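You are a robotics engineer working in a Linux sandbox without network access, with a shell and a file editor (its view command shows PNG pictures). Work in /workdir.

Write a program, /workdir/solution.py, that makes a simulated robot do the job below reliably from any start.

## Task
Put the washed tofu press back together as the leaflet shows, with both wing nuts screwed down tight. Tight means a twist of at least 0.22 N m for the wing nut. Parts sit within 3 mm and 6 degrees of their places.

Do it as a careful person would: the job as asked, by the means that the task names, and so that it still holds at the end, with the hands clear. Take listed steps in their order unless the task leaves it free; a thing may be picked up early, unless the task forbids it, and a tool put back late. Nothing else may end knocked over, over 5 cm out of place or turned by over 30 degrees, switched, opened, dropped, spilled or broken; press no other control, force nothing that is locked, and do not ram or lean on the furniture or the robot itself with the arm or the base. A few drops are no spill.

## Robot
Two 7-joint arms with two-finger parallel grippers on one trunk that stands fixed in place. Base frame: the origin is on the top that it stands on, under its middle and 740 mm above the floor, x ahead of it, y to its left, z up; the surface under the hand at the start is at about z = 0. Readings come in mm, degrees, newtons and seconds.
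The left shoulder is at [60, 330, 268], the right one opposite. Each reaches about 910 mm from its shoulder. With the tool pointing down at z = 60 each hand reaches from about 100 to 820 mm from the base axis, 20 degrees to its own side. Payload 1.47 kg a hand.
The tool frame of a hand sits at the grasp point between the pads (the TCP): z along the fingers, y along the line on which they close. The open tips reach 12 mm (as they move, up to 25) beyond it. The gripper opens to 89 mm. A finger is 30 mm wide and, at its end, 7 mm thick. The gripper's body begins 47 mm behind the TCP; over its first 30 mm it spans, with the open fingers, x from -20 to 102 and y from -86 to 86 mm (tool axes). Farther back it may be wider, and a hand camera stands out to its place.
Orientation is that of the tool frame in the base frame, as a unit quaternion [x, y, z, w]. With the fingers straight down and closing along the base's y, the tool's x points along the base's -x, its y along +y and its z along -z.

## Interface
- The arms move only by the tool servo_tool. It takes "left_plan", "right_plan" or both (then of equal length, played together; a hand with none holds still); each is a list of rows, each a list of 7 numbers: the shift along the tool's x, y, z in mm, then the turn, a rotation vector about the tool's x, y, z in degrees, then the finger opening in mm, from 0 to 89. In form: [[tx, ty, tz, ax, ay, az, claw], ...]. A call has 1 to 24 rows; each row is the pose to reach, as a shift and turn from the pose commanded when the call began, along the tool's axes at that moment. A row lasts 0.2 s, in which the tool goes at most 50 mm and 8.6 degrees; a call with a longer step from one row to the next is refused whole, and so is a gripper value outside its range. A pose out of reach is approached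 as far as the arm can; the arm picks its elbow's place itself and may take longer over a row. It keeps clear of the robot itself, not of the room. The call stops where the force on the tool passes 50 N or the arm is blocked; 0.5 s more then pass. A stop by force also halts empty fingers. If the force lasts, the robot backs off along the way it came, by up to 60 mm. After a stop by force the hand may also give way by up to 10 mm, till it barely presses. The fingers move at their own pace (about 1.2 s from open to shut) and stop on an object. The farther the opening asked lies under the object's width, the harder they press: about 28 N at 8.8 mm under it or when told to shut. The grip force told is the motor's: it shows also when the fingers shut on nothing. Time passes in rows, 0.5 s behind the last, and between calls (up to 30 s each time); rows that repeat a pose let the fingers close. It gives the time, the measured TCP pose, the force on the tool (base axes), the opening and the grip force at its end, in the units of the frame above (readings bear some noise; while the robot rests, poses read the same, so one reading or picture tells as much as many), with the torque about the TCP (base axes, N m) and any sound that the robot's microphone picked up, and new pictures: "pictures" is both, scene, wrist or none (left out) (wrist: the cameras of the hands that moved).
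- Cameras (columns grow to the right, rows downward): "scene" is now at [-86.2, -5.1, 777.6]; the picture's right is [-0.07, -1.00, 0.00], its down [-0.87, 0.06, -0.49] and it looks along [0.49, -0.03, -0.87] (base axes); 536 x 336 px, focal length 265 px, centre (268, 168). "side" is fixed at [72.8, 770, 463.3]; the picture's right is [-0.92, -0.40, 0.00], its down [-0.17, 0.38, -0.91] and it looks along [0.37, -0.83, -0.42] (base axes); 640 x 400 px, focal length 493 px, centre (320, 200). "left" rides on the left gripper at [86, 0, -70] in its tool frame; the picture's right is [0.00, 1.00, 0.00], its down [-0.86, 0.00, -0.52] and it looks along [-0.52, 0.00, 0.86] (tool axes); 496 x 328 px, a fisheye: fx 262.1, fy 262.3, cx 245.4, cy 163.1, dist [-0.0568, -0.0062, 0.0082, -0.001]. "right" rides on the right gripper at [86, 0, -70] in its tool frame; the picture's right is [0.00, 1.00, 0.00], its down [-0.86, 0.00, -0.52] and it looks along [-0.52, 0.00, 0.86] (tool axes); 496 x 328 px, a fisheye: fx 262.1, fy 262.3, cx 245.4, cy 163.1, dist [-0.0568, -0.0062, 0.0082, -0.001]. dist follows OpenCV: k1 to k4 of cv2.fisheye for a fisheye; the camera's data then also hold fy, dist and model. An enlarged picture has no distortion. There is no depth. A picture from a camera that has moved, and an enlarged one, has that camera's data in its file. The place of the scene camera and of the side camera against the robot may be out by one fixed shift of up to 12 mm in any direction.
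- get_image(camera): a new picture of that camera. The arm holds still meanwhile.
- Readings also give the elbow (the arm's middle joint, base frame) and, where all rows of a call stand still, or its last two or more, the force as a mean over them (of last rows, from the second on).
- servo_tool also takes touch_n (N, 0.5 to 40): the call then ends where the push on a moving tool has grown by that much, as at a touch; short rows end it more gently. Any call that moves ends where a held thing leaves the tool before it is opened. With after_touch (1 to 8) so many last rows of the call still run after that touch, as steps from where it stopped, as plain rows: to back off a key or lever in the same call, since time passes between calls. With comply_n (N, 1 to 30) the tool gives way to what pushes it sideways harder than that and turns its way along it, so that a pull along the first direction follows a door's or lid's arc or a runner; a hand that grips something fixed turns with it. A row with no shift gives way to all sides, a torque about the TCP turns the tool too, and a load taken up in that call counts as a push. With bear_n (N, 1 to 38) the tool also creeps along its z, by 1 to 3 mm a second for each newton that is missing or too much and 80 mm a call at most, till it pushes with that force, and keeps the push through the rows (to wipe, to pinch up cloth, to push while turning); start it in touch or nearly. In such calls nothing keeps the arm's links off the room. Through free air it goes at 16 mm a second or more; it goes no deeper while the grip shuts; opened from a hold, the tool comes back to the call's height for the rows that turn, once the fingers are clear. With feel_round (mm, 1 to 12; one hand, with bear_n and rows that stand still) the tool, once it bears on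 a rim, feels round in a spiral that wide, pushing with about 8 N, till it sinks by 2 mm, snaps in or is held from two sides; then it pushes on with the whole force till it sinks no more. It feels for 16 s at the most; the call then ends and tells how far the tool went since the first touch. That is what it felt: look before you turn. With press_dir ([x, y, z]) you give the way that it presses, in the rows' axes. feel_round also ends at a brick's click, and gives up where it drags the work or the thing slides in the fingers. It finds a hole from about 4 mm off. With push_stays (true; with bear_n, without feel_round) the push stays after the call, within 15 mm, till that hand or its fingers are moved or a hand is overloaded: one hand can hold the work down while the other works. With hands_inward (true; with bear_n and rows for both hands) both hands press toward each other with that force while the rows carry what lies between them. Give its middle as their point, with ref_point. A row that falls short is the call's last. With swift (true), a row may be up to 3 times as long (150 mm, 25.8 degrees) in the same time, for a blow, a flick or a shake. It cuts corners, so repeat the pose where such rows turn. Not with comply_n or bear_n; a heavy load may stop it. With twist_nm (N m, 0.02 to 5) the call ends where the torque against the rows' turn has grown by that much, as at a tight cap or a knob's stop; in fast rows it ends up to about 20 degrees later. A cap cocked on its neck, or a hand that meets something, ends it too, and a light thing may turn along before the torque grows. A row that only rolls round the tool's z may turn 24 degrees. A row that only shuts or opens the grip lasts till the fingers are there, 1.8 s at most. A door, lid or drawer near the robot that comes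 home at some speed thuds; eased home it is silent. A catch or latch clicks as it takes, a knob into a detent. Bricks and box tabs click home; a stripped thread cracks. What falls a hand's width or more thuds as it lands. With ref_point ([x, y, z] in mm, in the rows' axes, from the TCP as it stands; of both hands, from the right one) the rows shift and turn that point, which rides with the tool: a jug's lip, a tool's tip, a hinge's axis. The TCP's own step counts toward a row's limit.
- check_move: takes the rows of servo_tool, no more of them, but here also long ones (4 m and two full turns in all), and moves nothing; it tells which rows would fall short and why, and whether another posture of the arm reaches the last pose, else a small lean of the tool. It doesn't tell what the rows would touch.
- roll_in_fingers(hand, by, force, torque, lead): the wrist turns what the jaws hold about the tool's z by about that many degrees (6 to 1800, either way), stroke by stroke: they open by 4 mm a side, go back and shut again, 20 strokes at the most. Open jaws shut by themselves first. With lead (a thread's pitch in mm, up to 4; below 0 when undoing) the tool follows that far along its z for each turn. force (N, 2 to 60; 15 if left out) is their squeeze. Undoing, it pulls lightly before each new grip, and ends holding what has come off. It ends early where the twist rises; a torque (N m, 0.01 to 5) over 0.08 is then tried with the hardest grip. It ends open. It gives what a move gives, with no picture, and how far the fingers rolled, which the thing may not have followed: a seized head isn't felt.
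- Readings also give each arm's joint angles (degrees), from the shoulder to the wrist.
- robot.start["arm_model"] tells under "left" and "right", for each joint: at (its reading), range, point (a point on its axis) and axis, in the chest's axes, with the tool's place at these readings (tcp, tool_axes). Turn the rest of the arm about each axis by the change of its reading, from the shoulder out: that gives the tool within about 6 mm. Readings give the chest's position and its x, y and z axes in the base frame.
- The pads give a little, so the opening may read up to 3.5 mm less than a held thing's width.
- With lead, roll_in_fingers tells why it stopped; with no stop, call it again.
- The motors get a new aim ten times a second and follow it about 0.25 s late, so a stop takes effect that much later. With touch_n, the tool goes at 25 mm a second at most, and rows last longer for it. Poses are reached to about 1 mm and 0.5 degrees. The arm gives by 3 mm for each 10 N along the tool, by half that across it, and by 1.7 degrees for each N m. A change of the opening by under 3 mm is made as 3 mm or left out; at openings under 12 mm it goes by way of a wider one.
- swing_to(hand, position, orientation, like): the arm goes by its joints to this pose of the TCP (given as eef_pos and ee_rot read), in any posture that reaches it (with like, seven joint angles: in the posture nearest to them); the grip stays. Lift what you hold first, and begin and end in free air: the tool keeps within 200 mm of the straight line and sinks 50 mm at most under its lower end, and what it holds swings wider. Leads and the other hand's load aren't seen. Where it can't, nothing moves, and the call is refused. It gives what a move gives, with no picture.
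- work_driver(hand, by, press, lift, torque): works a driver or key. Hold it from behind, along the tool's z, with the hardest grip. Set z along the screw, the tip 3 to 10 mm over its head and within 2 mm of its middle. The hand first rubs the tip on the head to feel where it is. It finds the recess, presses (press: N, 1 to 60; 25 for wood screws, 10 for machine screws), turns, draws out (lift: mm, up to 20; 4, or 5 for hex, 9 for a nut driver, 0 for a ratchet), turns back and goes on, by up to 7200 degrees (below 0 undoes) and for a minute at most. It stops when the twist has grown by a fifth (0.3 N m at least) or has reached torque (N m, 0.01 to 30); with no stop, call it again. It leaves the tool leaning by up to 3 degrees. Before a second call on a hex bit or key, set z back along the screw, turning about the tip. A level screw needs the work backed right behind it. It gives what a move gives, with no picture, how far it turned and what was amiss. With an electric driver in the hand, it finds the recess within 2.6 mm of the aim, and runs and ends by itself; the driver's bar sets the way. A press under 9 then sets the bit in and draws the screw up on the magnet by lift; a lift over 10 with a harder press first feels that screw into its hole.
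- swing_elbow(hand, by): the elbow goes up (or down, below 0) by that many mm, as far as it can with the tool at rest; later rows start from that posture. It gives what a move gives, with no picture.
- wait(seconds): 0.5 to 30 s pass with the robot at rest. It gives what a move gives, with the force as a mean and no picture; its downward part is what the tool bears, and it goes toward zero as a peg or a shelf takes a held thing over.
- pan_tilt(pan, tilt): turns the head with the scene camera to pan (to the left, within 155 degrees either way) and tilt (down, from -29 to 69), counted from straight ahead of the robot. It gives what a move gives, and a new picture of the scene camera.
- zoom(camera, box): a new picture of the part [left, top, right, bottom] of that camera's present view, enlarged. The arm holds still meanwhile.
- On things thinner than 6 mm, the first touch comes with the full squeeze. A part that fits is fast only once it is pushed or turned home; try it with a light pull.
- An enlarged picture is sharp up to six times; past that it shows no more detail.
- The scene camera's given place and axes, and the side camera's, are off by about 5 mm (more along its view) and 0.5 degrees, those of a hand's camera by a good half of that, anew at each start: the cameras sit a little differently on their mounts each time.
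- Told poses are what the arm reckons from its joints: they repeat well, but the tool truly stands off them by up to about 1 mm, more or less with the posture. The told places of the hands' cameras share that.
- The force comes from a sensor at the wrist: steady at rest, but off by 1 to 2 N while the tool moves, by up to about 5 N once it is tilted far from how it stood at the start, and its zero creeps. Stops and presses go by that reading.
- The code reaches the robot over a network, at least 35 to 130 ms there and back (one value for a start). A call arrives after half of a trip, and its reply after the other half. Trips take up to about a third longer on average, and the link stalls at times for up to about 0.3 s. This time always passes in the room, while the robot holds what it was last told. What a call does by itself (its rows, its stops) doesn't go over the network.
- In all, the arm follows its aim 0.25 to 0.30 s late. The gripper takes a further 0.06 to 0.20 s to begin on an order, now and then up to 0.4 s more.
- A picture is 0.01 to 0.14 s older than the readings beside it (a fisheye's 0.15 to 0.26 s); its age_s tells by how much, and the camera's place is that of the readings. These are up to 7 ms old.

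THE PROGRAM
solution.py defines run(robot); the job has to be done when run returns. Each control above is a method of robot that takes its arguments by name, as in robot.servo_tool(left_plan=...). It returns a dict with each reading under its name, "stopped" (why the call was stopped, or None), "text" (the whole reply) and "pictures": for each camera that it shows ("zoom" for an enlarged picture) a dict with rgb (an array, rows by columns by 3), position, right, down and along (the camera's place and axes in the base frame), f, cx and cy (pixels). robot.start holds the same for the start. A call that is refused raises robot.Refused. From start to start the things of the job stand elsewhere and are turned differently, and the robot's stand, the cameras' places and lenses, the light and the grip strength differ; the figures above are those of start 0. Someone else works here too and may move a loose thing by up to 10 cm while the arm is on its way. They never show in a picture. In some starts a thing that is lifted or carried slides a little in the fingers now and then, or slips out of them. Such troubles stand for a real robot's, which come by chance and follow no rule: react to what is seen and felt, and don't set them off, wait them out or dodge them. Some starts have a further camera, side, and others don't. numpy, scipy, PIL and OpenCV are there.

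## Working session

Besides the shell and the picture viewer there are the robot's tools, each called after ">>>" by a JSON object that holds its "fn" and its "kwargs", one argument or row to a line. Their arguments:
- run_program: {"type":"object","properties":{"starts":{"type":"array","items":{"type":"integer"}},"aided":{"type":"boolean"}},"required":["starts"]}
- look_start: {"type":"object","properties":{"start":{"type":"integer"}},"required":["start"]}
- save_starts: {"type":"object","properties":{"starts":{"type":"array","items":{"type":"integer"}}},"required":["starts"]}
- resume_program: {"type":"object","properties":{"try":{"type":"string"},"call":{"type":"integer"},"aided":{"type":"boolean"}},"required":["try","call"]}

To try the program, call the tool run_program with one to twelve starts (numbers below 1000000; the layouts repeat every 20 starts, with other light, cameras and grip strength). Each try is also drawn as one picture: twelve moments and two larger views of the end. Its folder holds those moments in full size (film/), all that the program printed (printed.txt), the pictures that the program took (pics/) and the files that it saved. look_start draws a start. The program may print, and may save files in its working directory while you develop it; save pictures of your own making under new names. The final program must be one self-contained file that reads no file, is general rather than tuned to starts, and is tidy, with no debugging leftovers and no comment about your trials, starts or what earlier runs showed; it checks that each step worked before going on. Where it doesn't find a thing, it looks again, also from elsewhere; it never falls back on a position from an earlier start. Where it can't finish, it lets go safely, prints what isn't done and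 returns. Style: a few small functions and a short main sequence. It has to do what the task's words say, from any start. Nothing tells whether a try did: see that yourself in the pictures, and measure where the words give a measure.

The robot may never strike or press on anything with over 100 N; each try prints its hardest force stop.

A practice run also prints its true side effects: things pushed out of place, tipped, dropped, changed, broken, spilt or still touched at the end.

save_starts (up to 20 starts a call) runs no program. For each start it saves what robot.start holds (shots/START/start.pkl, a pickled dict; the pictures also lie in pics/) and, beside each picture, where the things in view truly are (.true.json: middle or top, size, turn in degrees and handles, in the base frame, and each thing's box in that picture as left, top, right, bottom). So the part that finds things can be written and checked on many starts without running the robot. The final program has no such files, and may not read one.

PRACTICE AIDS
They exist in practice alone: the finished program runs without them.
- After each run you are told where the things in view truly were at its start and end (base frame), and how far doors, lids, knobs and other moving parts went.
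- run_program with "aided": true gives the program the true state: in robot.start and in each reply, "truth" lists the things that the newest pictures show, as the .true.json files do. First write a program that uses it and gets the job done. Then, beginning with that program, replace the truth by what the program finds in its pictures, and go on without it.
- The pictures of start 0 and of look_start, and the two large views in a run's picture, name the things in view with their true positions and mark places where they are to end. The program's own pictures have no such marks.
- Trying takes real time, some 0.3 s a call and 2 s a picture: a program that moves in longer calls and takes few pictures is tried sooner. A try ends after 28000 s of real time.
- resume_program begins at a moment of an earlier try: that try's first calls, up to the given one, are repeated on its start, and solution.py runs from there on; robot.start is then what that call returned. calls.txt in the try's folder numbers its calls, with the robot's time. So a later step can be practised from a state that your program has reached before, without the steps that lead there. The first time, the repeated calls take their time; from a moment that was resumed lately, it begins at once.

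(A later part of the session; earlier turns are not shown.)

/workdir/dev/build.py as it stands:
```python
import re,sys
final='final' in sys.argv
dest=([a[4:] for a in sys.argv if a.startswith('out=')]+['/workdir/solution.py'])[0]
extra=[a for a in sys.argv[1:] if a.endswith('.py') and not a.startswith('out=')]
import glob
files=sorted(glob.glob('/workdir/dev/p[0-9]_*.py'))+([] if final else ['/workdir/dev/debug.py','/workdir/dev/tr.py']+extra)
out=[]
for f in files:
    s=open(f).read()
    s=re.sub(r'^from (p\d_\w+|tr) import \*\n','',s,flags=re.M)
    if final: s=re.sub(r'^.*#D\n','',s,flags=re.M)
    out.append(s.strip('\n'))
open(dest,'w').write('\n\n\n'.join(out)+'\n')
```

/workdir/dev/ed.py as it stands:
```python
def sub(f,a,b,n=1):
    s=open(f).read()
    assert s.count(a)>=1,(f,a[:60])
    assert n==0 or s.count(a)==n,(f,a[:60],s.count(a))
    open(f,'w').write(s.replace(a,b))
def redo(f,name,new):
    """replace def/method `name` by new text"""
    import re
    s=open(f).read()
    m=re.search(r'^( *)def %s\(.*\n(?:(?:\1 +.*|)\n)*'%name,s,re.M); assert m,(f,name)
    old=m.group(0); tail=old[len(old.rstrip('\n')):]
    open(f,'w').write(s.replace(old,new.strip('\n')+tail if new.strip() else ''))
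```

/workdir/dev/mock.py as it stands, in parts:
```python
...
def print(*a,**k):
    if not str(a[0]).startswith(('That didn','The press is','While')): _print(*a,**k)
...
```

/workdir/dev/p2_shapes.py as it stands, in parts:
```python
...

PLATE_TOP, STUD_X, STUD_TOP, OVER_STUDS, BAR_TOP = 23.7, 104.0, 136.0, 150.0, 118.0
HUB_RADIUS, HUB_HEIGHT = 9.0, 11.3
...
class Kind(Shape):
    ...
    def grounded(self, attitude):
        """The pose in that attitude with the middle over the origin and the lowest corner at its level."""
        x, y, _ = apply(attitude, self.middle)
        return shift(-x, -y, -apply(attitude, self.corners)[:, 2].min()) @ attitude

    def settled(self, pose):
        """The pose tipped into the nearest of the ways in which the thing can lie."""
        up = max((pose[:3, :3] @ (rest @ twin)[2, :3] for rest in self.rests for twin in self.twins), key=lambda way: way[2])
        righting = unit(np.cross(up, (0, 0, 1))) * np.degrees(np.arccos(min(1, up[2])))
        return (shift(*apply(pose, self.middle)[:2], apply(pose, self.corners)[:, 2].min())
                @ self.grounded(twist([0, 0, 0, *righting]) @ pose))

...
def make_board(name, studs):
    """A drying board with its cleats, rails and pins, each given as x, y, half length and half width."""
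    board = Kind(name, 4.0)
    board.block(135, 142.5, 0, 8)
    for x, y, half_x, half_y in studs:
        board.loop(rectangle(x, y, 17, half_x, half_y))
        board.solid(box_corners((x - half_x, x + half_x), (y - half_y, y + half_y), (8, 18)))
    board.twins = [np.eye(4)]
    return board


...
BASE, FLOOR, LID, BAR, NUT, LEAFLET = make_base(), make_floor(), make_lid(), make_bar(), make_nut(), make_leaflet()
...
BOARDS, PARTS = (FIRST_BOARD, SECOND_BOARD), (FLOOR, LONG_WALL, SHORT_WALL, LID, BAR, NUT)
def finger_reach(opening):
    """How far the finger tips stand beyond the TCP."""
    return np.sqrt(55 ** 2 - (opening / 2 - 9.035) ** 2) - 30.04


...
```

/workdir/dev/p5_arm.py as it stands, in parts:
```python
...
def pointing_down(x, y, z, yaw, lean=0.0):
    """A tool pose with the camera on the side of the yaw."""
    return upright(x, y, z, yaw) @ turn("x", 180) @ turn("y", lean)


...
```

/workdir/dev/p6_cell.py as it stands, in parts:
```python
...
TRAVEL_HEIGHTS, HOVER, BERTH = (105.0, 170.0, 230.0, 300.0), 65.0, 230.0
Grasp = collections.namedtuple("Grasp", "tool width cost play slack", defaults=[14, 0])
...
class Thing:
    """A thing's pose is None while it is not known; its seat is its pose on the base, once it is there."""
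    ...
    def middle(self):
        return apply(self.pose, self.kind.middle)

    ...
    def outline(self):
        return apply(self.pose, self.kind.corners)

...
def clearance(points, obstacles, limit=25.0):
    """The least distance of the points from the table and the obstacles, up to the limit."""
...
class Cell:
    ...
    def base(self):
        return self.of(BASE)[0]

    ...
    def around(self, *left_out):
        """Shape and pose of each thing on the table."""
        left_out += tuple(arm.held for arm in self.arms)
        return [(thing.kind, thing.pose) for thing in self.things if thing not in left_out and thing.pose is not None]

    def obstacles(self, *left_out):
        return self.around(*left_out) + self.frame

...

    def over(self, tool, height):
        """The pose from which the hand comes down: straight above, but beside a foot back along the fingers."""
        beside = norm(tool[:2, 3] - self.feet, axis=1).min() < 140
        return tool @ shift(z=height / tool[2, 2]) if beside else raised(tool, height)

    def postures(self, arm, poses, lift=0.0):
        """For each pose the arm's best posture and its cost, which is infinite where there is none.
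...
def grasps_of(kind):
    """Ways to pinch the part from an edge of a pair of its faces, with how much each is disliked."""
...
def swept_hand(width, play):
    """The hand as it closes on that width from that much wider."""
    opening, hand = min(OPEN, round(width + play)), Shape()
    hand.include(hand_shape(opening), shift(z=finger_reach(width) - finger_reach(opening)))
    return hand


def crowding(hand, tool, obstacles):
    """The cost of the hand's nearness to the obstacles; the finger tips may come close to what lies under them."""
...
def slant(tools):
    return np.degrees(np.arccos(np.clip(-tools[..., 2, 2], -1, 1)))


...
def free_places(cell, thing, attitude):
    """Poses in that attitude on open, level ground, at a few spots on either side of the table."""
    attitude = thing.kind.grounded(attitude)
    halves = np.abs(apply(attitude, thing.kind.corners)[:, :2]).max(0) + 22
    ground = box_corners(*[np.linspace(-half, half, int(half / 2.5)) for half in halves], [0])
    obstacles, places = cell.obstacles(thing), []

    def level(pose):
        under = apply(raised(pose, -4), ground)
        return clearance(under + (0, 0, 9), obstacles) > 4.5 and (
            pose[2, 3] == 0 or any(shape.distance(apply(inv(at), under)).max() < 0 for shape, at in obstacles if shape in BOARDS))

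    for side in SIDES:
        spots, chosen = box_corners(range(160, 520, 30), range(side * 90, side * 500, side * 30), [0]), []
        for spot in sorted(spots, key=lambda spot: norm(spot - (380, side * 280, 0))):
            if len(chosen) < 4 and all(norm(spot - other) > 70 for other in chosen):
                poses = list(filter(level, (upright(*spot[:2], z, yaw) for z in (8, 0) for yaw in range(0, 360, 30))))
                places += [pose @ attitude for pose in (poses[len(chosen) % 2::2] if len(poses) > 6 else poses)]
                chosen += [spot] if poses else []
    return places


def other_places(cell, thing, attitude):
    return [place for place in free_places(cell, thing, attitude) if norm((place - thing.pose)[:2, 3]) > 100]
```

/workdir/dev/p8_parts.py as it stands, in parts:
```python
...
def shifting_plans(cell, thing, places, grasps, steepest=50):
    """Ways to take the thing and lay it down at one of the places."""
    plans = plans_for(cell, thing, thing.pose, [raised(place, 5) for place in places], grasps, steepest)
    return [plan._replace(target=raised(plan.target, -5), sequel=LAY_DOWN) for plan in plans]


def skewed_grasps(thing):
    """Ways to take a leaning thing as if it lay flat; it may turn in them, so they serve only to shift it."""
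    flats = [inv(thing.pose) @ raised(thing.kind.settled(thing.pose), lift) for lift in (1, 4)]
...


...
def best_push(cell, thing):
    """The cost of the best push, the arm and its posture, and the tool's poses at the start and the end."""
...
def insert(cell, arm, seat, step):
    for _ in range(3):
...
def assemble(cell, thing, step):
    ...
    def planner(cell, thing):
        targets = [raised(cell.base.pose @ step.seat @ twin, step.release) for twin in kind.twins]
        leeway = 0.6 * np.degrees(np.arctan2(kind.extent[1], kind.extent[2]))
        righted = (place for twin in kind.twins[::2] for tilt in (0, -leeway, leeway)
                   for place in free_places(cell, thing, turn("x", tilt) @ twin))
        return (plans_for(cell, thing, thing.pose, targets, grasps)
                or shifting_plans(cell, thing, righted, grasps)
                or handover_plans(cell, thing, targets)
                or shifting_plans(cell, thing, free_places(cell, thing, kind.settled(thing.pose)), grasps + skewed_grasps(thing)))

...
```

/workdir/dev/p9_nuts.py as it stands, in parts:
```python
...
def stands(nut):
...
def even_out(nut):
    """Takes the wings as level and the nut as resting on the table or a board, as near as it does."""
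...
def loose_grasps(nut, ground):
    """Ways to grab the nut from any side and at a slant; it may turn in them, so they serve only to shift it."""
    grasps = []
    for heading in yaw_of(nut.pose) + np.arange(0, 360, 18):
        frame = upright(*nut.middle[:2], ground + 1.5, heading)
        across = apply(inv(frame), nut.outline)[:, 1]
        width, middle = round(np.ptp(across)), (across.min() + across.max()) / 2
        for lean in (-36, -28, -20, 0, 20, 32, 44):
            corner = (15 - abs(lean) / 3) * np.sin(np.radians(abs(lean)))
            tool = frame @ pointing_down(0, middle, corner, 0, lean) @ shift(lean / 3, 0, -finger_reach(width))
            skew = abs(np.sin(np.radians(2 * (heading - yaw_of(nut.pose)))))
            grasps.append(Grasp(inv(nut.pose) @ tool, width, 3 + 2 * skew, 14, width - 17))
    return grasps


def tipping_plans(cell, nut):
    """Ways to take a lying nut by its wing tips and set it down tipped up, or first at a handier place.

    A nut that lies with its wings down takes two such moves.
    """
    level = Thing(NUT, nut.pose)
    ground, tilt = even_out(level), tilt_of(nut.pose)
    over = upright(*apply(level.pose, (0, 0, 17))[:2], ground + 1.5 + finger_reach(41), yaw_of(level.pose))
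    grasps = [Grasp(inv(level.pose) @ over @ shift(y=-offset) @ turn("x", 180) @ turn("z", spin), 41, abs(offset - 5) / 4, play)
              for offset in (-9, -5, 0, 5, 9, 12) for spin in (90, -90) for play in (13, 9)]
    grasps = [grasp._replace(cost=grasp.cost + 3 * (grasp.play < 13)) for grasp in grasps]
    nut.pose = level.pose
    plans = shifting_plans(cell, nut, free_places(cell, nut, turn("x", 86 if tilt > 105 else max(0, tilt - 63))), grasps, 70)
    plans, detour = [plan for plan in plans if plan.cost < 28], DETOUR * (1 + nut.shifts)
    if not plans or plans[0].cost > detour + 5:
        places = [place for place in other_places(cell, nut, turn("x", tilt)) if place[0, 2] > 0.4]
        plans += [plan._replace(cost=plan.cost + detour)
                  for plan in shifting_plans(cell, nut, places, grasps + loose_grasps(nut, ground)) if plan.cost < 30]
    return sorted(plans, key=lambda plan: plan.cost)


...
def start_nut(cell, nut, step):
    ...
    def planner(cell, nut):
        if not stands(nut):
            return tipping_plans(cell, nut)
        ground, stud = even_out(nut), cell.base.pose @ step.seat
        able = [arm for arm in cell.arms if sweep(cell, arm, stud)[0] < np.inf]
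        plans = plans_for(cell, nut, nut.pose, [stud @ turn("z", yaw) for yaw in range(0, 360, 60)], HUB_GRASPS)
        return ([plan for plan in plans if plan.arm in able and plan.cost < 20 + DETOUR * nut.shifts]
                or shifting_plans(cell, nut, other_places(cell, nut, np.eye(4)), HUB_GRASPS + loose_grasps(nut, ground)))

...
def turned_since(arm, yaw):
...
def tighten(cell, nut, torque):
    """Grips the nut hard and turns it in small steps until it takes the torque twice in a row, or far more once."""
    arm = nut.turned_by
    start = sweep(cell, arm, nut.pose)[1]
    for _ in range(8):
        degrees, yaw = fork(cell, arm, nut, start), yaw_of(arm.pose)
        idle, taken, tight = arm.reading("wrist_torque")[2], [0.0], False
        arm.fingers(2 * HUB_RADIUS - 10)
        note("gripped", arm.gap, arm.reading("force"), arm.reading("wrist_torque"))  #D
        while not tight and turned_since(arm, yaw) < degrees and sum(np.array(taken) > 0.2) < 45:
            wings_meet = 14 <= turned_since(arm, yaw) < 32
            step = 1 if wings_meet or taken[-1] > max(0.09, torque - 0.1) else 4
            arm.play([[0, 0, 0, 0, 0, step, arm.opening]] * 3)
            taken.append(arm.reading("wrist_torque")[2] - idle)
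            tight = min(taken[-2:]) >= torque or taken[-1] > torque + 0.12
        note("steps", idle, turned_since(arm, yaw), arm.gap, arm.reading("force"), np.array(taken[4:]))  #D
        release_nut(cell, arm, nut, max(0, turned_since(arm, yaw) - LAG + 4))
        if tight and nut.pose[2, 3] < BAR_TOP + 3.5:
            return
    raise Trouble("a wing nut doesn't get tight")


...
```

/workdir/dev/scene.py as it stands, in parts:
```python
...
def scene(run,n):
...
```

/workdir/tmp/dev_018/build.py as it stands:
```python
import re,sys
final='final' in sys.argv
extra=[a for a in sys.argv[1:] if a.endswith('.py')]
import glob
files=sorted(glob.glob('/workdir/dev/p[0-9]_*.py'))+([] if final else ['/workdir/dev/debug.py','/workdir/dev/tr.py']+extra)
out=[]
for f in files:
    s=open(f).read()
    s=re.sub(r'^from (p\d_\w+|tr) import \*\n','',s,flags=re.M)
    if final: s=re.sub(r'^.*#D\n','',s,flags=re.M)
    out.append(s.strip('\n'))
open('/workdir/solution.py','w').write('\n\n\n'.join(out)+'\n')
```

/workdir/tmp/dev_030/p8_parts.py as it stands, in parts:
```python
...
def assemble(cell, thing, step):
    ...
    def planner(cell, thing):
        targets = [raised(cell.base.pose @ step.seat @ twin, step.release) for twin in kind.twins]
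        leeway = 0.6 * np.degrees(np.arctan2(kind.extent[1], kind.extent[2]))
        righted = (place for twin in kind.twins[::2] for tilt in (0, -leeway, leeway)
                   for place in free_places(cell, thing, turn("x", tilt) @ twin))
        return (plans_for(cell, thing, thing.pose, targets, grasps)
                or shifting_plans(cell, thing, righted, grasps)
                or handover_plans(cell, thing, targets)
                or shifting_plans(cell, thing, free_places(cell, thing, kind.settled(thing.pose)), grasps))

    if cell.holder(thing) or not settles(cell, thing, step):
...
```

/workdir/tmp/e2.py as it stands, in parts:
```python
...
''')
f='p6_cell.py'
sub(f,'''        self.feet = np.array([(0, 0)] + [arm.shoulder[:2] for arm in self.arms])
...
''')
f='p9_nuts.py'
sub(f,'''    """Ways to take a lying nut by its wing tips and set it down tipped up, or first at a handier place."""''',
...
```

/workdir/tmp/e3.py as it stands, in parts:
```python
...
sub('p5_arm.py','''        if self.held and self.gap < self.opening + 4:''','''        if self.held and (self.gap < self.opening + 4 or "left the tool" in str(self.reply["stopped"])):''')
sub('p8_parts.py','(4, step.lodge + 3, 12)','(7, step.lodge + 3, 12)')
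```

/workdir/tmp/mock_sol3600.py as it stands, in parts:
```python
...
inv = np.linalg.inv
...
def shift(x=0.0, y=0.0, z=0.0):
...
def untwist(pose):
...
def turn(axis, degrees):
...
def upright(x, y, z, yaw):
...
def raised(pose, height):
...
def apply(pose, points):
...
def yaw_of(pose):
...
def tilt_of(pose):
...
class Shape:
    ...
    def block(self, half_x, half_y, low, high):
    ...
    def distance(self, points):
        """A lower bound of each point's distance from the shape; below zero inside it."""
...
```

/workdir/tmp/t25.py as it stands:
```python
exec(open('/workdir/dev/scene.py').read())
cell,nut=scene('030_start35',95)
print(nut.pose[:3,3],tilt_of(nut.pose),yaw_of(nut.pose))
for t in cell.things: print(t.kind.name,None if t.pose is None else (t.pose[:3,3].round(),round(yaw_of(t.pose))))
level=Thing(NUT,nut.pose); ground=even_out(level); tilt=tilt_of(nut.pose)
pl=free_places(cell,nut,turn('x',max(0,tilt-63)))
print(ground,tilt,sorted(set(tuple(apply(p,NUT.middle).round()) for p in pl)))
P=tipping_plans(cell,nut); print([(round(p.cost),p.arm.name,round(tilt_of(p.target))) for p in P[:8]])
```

```bash
cd /workdir/dev; python3 - <<'E'
from ed import *
sub('p9_nuts.py','''            wings_meet = 14 <= turned_since(arm, yaw) < 32
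            step = 1 if wings_meet or taken[-1] > max(0.09, torque - 0.1) else 4
''','''            turned = turned_since(arm, yaw)
            step = 4 if turned < 14 else 3 if turned > 35 and taken[-1] < max(0.12, torque - 0.1) else 1
''')
E
cd ..; python3 tmp/t25.py 2>&1 | tail -2 | sed 's/np.float64//g'; cat > tmp/t26.py <<'E'
exec(open('/workdir/dev/scene.py').read())
for run,n in (('030_start24',17),('030_start24',26)):
    cell,t=scene(run,n); t0=time.time()
    g=grasps_of(t.kind)
    P=shifting_plans(cell,t,free_places(cell,t,t.kind.settled(t.pose)),g+skewed_grasps(t))
    print(run,n,time.time()-t0,[(round(p.cost),p.arm.name,untwist(p.grasp.tool).round()) for p in P[:2]])
cell,t=scene('030_start22',103)
for pose in (upright(57,237,18.2,-150)@turn('x',122.6), upright(121,270,16.4,-131)@turn('x',98), upright(123,265,17.2,-132)@turn('x',77)):
    t.pose=pose; t0=time.time()
    P=tipping_plans(cell,t)
    print(time.time()-t0,[(round(p.cost),p.arm.name,untwist(p.grasp.tool).round(),(t.pose@p.grasp.tool)[:3,3].round()) for p in P[:2]])
    b=best_push(cell,t); print('push',time.time()-t0,b[0],b[0]<99 and (b[1].name,b[3][:3,3].round(),b[4][:3,3].round()))
E
python3 tmp/t26.py 2>&1 | tail -20
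```

```text
0 91.08480537019989 [((190.0), (210.0), (14.0)), ((250.0), (270.0), (14.0)), ((340.0), (-180.0), (22.0)), ((340.0), (240.0), (14.0)), ((370.0), (-420.0), (14.0)), ((370.0), (-270.0), (22.0)), ((400.0), (420.0), (22.0)), ((430.0), (-210.0), (22.0))]
[(14, 'right', 91), (15, 'right', 91), (15, 'left', 91), (15, 'right', 91), (15, 'right', 91), (15, 'right', 91), (15, 'right', 91), (15, 'left', 91)]
030_start24 17 3.023061513900757 []
030_start24 26 2.9855496883392334 []
2.51713490486145 []
push 11.195337057113647 41.81215542478521 ('right', array([ -8., 237.,  34.]), array([ 28., 242.,  34.]))
2.333327293395996 []
push 8.543779850006104 inf False
2.050595760345459 []
push 10.280601739883423 inf False
```

```bash
cd /workdir; cat > tmp/t25.py <<'E'
exec(open('/workdir/dev/scene.py').read())
cell,nut=scene('030_start35',95)
p0=nut.pose
for dt in (0,-2,-5,3,8,13):
  level=Thing(NUT,p0@turn('z',17)@shift(z=17)@turn('x',dt)@shift(z=-17)@turn('z',-17) ); tilt=tilt_of(level.pose); ground=even_out(level)
  over = upright(*apply(level.pose, (0, 0, 17))[:2], ground + 1.5 + finger_reach(41), yaw_of(level.pose))
  tgt=raised(NUT.grounded(turn('x',max(0,tilt-63))),5)
  out=[]
  for offset in (-9,-5,0,5,9,12):
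    for spin in (90,-90):
      g=inv(level.pose) @ over @ shift(y=-offset) @ turn("x", 180) @ turn("z", spin)
      out.append('%.1f/%.1f'%(apply(tgt@g,swept_hand(41,8).skin)[:,2].min(), NUT.distance(apply(g,swept_hand(41,13).skin)).min()))
  print(round(tilt),level.pose[2,3].round(1),slant(tgt@g).round(),out)
E
python3 tmp/t25.py 2>&1 | tail
```

```text
91 9.0 63.0 ['-0.4/5.8', '-49.2/5.8', '3.2/5.8', '-45.7/5.8', '7.6/5.6', '-41.2/5.6', '12.1/5.8', '-36.8/5.8', '15.6/5.5', '-33.2/5.8', '18.3/5.6', '-30.5/5.6']
89 8.8 63.0 ['-0.5/5.8', '-49.4/6.0', '3.0/5.8', '-45.8/5.8', '7.5/5.6', '-41.4/5.6', '11.9/5.9', '-36.9/5.8', '15.5/5.5', '-33.3/6.0', '18.2/5.6', '-30.7/5.6']
87 8.8 63.0 ['-0.9/5.7', '-49.7/6.0', '2.7/5.7', '-46.2/5.7', '7.1/5.6', '-41.7/5.6', '11.6/5.8', '-37.3/5.7', '15.1/5.5', '-33.7/6.0', '17.8/5.5', '-31.0/5.5']
94 9.5 63.0 ['-0.3/5.7', '-49.1/5.7', '3.3/5.7', '-45.6/5.7', '7.7/5.6', '-41.1/5.6', '12.2/5.6', '-36.7/5.6', '15.7/5.5', '-33.1/5.6', '18.4/5.5', '-30.4/5.5']
98 10.2 63.0 ['-0.2/5.7', '-49.1/5.8', '3.4/5.6', '-45.5/5.6', '7.8/5.5', '-41.0/5.5', '12.3/5.6', '-36.6/5.6', '15.8/5.5', '-33.0/5.7', '18.5/5.5', '-30.3/5.5']
102 11.7 63.0 ['-0.5/5.6', '-49.4/5.8', '3.0/5.5', '-45.8/5.5', '7.5/5.5', '-41.4/5.5', '11.9/5.7', '-36.9/5.5', '15.5/5.6', '-33.3/5.8', '18.2/5.5', '-30.7/5.5']
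```

```bash
cd /workdir; cat > tmp/t27.py <<'E'
exec(open('/workdir/dev/scene.py').read())
cell,t=scene('030_start24',17)
print(t.middle,tilt_of(t.pose),untwist(inv(cell.base.pose)@t.pose), t.outline[:,2].min())
obs=cell.obstacles(t)
for g in skewed_grasps(t):
    tool=t.pose@g.tool
    if slant(tool)<1 and abs(g.tool[0,3])<1:
        h=swept_hand(g.width,g.play)
        print(tool[:3,3].round(1),round(g.cost,1),crowding(h,tool,obs),apply(tool,h.skin)[:,2].min().round(1),t.kind.distance(apply(g.tool,h.skin)).min().round(1))
cell,t=scene('030_start22',103)
for pose in (upright(57,237,18.2,-150)@turn('x',122.6), upright(121,270,16.4,-131)@turn('x',98)):
    t.pose=pose; ground=even_out(t); obs=cell.obstacles(t); print('nut',t.middle,ground)
    for g in loose_grasps(t,ground):
        tool=t.pose@g.tool; h=swept_hand(g.width,g.play); c=crowding(h,tool,obs)
        if c<np.inf: print(tool[:3,3].round(),slant(tool).round(),g.width,round(c,1),t.kind.distance(apply(g.tool,h.skin)).min().round(1),[round(cell.postures(a,[tool],HOVER)[1][0],1) for a in cell.arms],[round(cell.postures(a,[tool])[1][0],1) for a in cell.arms])
E
python3 tmp/t27.py 2>&1 | sed 's/np.float64//g' | tail -40
```

```text
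[244.56 136.92  34.69] 18.456467146026174 [  2.15 -13.89  28.9   18.55  -0.27   0.94] 19.43306292287897
[244.6 136.9  43.1] 3.0 inf 21.9 7.7
[244.6 136.9  43.1] 3.0 inf 21.9 7.7
[244.6 136.9  46.6] 4.7 inf 25.4 8.0
[244.6 136.9  46.6] 4.7 inf 25.4 8.0
[244.6 136.9  46.1] 3.0 inf 24.9 7.8
[244.6 136.9  46.1] 3.0 inf 24.9 7.8
[244.6 136.9  49.6] 4.7 inf 28.4 7.7
[244.6 136.9  49.6] 4.7 inf 28.4 7.7
nut [ 52.35 245.06  15.72] 8
nut [112.74 277.18  16.95] 8
```

```bash
cd /workdir/dev; python3 - <<'E'
from ed import *
redo('p9_nuts.py','even_out','''
def even_out(cell, nut):
    """Takes the wings as level and the nut as resting on the table or a board, as near as it does."""
    lowest, tips = nut.outline[:, 2].min(), apply(nut.pose, (0, 0, 17))
    ground = BOARD_TOP if cell.on_board(nut.middle[None]) else 0
    ground = ground if lowest < ground + 6 else lowest
    if stands(nut):
        nut.pose = upright(*nut.pose[:2, 3], ground, yaw_of(nut.pose))
    elif tilt_of(nut.pose) < 168:
        heading = np.degrees(np.arctan2(nut.pose[0, 2], -nut.pose[1, 2]))
        nut.pose = upright(*tips[:2], tips[2] + ground - lowest, heading) @ turn("x", tilt_of(nut.pose)) @ shift(z=-17)
    return ground
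''')
sub('p9_nuts.py','even_out(level)','even_out(cell, level)')
sub('p9_nuts.py','even_out(nut), cell','even_out(cell, nut), cell')
sub('p6_cell.py','''    def over(self, tool, height):''','''    def on_board(self, points):
        """Whether the points all lie over one board."""
        inside = points * (1, 1, 0) + (0, 0, BOARD_TOP / 2)
        return any(shape.distance(apply(inv(pose), inside)).max() < 0 for shape, pose in self.around() if shape in BOARDS)

    def over(self, tool, height):''')
sub('p6_cell.py','''        under = apply(raised(pose, -4), ground)
        return clearance(under + (0, 0, 9), obstacles) > 4.5 and (
            pose[2, 3] == 0 or any(shape.distance(apply(inv(at), under)).max() < 0 for shape, at in obstacles if shape in BOARDS))
''','''        points = apply(raised(pose, 5), ground)
        return clearance(points, obstacles) > 4.5 and (pose[2, 3] == 0 or cell.on_board(points))
''')
sub('p6_cell.py','for z in (8, 0) for yaw','for z in (BOARD_TOP, 0) for yaw')
sub('p2_shapes.py','PLATE_TOP, STUD_X, STUD_TOP, OVER_STUDS, BAR_TOP = 23.7, 104.0, 136.0, 150.0, 118.0','BOARD_TOP, PLATE_TOP, BAR_TOP, STUD_TOP, OVER_STUDS, STUD_X = 8.0, 23.7, 118.0, 136.0, 150.0, 104.0')
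sub('p2_shapes.py','board.block(135, 142.5, 0, 8)','board.block(135, 142.5, 0, BOARD_TOP)')
sub('p9_nuts.py','''        for lean in (-36, -28, -20, 0, 20, 32, 44):
            corner = (15 - abs(lean) / 3) * np.sin(np.radians(abs(lean)))
            tool = frame @ pointing_down(0, middle, corner, 0, lean) @ shift(lean / 3, 0, -finger_reach(width))
            skew = abs(np.sin(np.radians(2 * (heading - yaw_of(nut.pose)))))
            grasps.append(Grasp(inv(nut.pose) @ tool, width, 3 + 2 * skew, 14, width - 17))
''','''        skew = abs(np.sin(np.radians(2 * (heading - yaw_of(nut.pose)))))
        for lean, short in itertools.product((-36, -28, -20, 0, 20, 28, 36, 44), (0, 7, 12)):
            corner, back = (15 - abs(lean) / 3) * np.sin(np.radians(abs(lean))), short * np.sign(lean)
            tool = frame @ pointing_down(-back, middle, corner, 0, lean) @ shift(lean / 3, 0, -finger_reach(width))
            grasps.append(Grasp(inv(nut.pose) @ tool, width, 3 + 2 * skew + short / 3, 14, width - 17))
''')
sub('p9_nuts.py','''        places = [place for place in other_places(cell, nut, turn("x", tilt)) if place[0, 2] > 0.4]
''','''        hand, tool, obstacles = swept_hand(41, 13), min(grasps, key=lambda grasp: grasp.cost).tool, cell.obstacles(nut)
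        places = [place for place in other_places(cell, nut, turn("x", tilt))
                  if place[0, 2] > 0.4 and crowding(hand, raised(place, 3) @ tool, obstacles) < np.inf]
''')
sub('p8_parts.py','''                or shifting_plans(cell, thing, free_places(cell, thing, kind.settled(thing.pose)), grasps + skewed_grasps(thing)))''',
'''                or shifting_plans(cell, thing, free_places(cell, thing, kind.settled(thing.pose)), grasps)
                or shifting_plans(cell, thing, free_places(cell, thing, thing.pose), skewed_grasps(thing)))''')
E
cd ..; grep -n "def pointing_down" -A3 dev/p5_arm.py; python3 - <<'E'
import sys; sys.path.insert(0,'/workdir/dev')
from p9_nuts import *
print(pointing_down(0,0,0,0,30).round(2))
E
sed -i 's/free_places(cell,t,t.kind.settled(t.pose)),g+skewed_grasps(t)/free_places(cell,t,t.pose),skewed_grasps(t)/' tmp/t26.py; python3 tmp/t26.py 2>&1 | tail -20
```

```text
20:def pointing_down(x, y, z, yaw, lean=0.0):
21-    """A tool pose with the camera on the side of the yaw."""
22-    return upright(x, y, z, yaw) @ turn("x", 180) @ turn("y", lean)
23-
[[ 0.87  0.    0.5   0.  ]
 [ 0.   -1.   -0.    0.  ]
 [ 0.5   0.   -0.87  0.  ]
 [ 0.    0.    0.    1.  ]]
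030_start24 17 3.517951488494873 [(11, 'right', array([  18.,    5.,   20.,    0., -177.,   29.])), (11, 'right', array([  18.,    4.,   17.,    0., -177.,   29.]))]
030_start24 26 3.3295037746429443 [(8, 'right', array([  0.,   4.,  17., 162.,   0.,  -0.])), (8, 'right', array([ -6.,   4.,  17., 162.,   0.,  -0.]))]
3.7353620529174805 [(27, 'right', array([  8.,  15.,  -6.,  39.,   3., -60.]), array([ 48., 235.,  30.])), (28, 'right', array([  8.,  15.,  -6.,  39.,   3., -60.]), array([ 48., 235.,  30.]))]
push 7.541152238845825 27.903702386960354 ('left', array([ 20., 243.,  31.]), array([123., 216.,  31.]))
2.835198163986206 [(33, 'right', array([  0.,  18.,  -8.,  36.,  36., -85.]), array([125., 267.,  29.])), (34, 'right', array([  0.,  18.,  -8.,  36.,  36., -85.]), array([125., 267.,  29.]))]
push 5.183530569076538 inf False
2.6830997467041016 [(33, 'right', array([  0.,  21.,  -1.,  52.,  52., -79.]), array([127., 261.,  38.])), (34, 'right', array([  0.,  21.,  -1.,  52.,  52., -79.]), array([127., 261.,  38.]))]
push 10.923055171966553 inf False
```

```bash
cd /workdir; cat dev/runmock.sh; sed -i 's/^def run_down.*$//' dev/mock.py; timeout 570 bash dev/runmock.sh 0 1 2 3 4 5 6 7 8 9 2>&1 | cut -c1-200
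```

```text
export OMP_NUM_THREADS=1 OPENBLAS_NUM_THREADS=1
cd /workdir/dev; rm -f /workdir/tmp/mk_*.txt /workdir/tmp/mock_sol*.py
echo "$@" | tr ' ' '\n' | xargs -P2 -I{} sh -c 'python3 ${MOCK:-mock.py} {} > /workdir/tmp/mk_{}.txt 2>&1'
for n in "$@"; do cat /workdir/tmp/mk_$n.txt; done
0 cpu 93 calls 391 slr:r16 slr:l6 lol:l4 lol:l3 shl:l7 shl:r9 lid:r4 crr:r4 wit:r8 wit:r4 wit:r5 wit:r15 wit:r7 wit:r4 wit:r5
1 cpu 64 calls 395 slr:l14 lol:l5 lol:l4 shl:l9 shl:l8 lid:r5 crr:r3 wit:l18 wit:l6 wit:l4 wit:l7 wit:r14 wit:r7 wit:r4 wit:l5
2 cpu 72 calls 399 slr:l17 lol:r4 lol:l4 shl:l8 shl:r9 lid:r5 crr:r3 wit:r16 wit:l8 wit:l4 wit:r4 wit:r22 wit:l7 wit:l4 wit:r4
3 cpu 64 calls 397 slr:l11 lol:l4 lol:l4 shl:l8 shl:l8 lid:r4 crr:r4 wit:l15 wit:l7 wit:l4 wit:l5 wit:r15 wit:r7 wit:r4 wit:r4
4 cpu 69 calls 398 slr:l13 lol:l5 lol:l4 shl:l9 shl:l8 lid:l5 crr:r4 wit:l16 wit:l7 wit:l4 wit:l8 wit:r16 wit:r8 wit:l4 wit:l4
5 cpu 75 calls 402 slr:l10 lol:l5 lol:l4 shl:l8 shl:l9 lid:r4 crr:r4 wit:l21 wit:l9 wit:l5 wit:l6 wit:r15 wit:r7 wit:r5 wit:r5
     refused the right arm can't get down there
6 cpu 68 calls 401 slr:l20 lol:l4 lol:l4 shl:l7 shl:l8 lid:r5 crr:r3 wit:l19 wit:l6 wit:l3 wit:l4 wit:r15 wit:r7 wit:r4 wit:r5
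7 cpu 63 calls 384 slr:r9 lol:r4 lol:r3 shl:l7 shl:l9 lid:r4 crr:r3 wit:r9 wit:r4 wit:l4 wit:r15 wit:r8 wit:r6 wit:r6
8 cpu 59 calls 385 slr:r6 lol:l4 lol:l4 shl:l7 shl:l8 lid:r4 crr:r3 wit:l8 wit:r3 wit:r3 wit:l17 wit:l7 wit:l4 wit:l5
9 cpu 60 calls 376 slr:l17 lol:l4 lol:l4 shl:l7 shl:l9 lid:r5 crr:r3 wit:l8 wit:r4 wit:l4 wit:l15 wit:l7 wit:l4 wit:l6
```

```bash
cd /workdir; timeout 570 bash dev/runmock.sh 10 11 12 13 14 15 16 17 18 19 2>&1 | cut -c1-200
```

```text
10 cpu 79 calls 393 slr:l14 lol:l6 lol:l4 shl:l8 shl:l8 lid:l6 crr:r4 wit:l17 wit:l7 wit:l4 wit:l4 wit:r15 wit:l9 wit:l7 wit:l6
11 cpu 58 calls 373 slr:l12 lol:l4 lol:l4 shl:l8 shl:l7 lid:r4 crr:r3 wit:l21 wit:r6 wit:r3 wit:r4 wit:r13 wit:r4 wit:r4
12 cpu 49 calls 365 slr:l12 lol:l4 lol:l3 shl:l8 shl:r8 lid:r4 crr:r3 wit:r9 wit:r4 wit:l4 wit:r12 wit:r6 wit:r6
13 cpu 53 calls 383 slr:r6 lol:r4 lol:l3 shl:l8 shl:r8 lid:r4 crr:r3 wit:l17 wit:l7 wit:l3 wit:l3 wit:r14 wit:r4 wit:r5
14 cpu 65 calls 395 slr:l10 lol:l4 lol:l4 shl:l7 shl:l7 lid:r4 crr:r3 wit:l16 wit:l7 wit:l3 wit:l4 wit:r16 wit:r7 wit:r4 wit:l4
15 cpu 56 calls 382 slr:l10 lol:l4 lol:l4 shl:l7 shl:l8 lid:l5 crr:r4 wit:l19 wit:r8 wit:r4 wit:l5 wit:l12 wit:l4 wit:r4
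16 cpu 56 calls 380 slr:r6 lol:l4 lol:l4 shl:l8 shl:r8 lid:r4 crr:r4 wit:r12 wit:r5 wit:r6 wit:r23 wit:l7 wit:l4 wit:l5
17 cpu 66 calls 406 slr:r9 lol:r4 lol:l4 shl:l8 shl:r9 lid:r4 crr:r4 wit:l15 wit:l7 wit:l4 wit:r4 wit:r14 wit:r7 wit:r4 wit:l5
18 cpu 63 calls 379 slr:r8 lol:r4 lol:l3 shl:l7 shl:l8 lid:r4 crr:r4 wit:l16 wit:r8 wit:r3 wit:r4 wit:r15 wit:r6 wit:r6
19 cpu 62 calls 401 slr:l15 lol:l5 lol:l4 shl:l7 shl:l8 lid:r4 crr:r3 wit:l15 wit:l7 wit:l4 wit:l5 wit:r15 wit:r7 wit:r4 wit:r5
```

```bash
cd /workdir/dev; python3 build.py; mkdir -p ../tmp/dev_032; cp p*.py ../tmp/dev_032/
```

```text
(no output)
```

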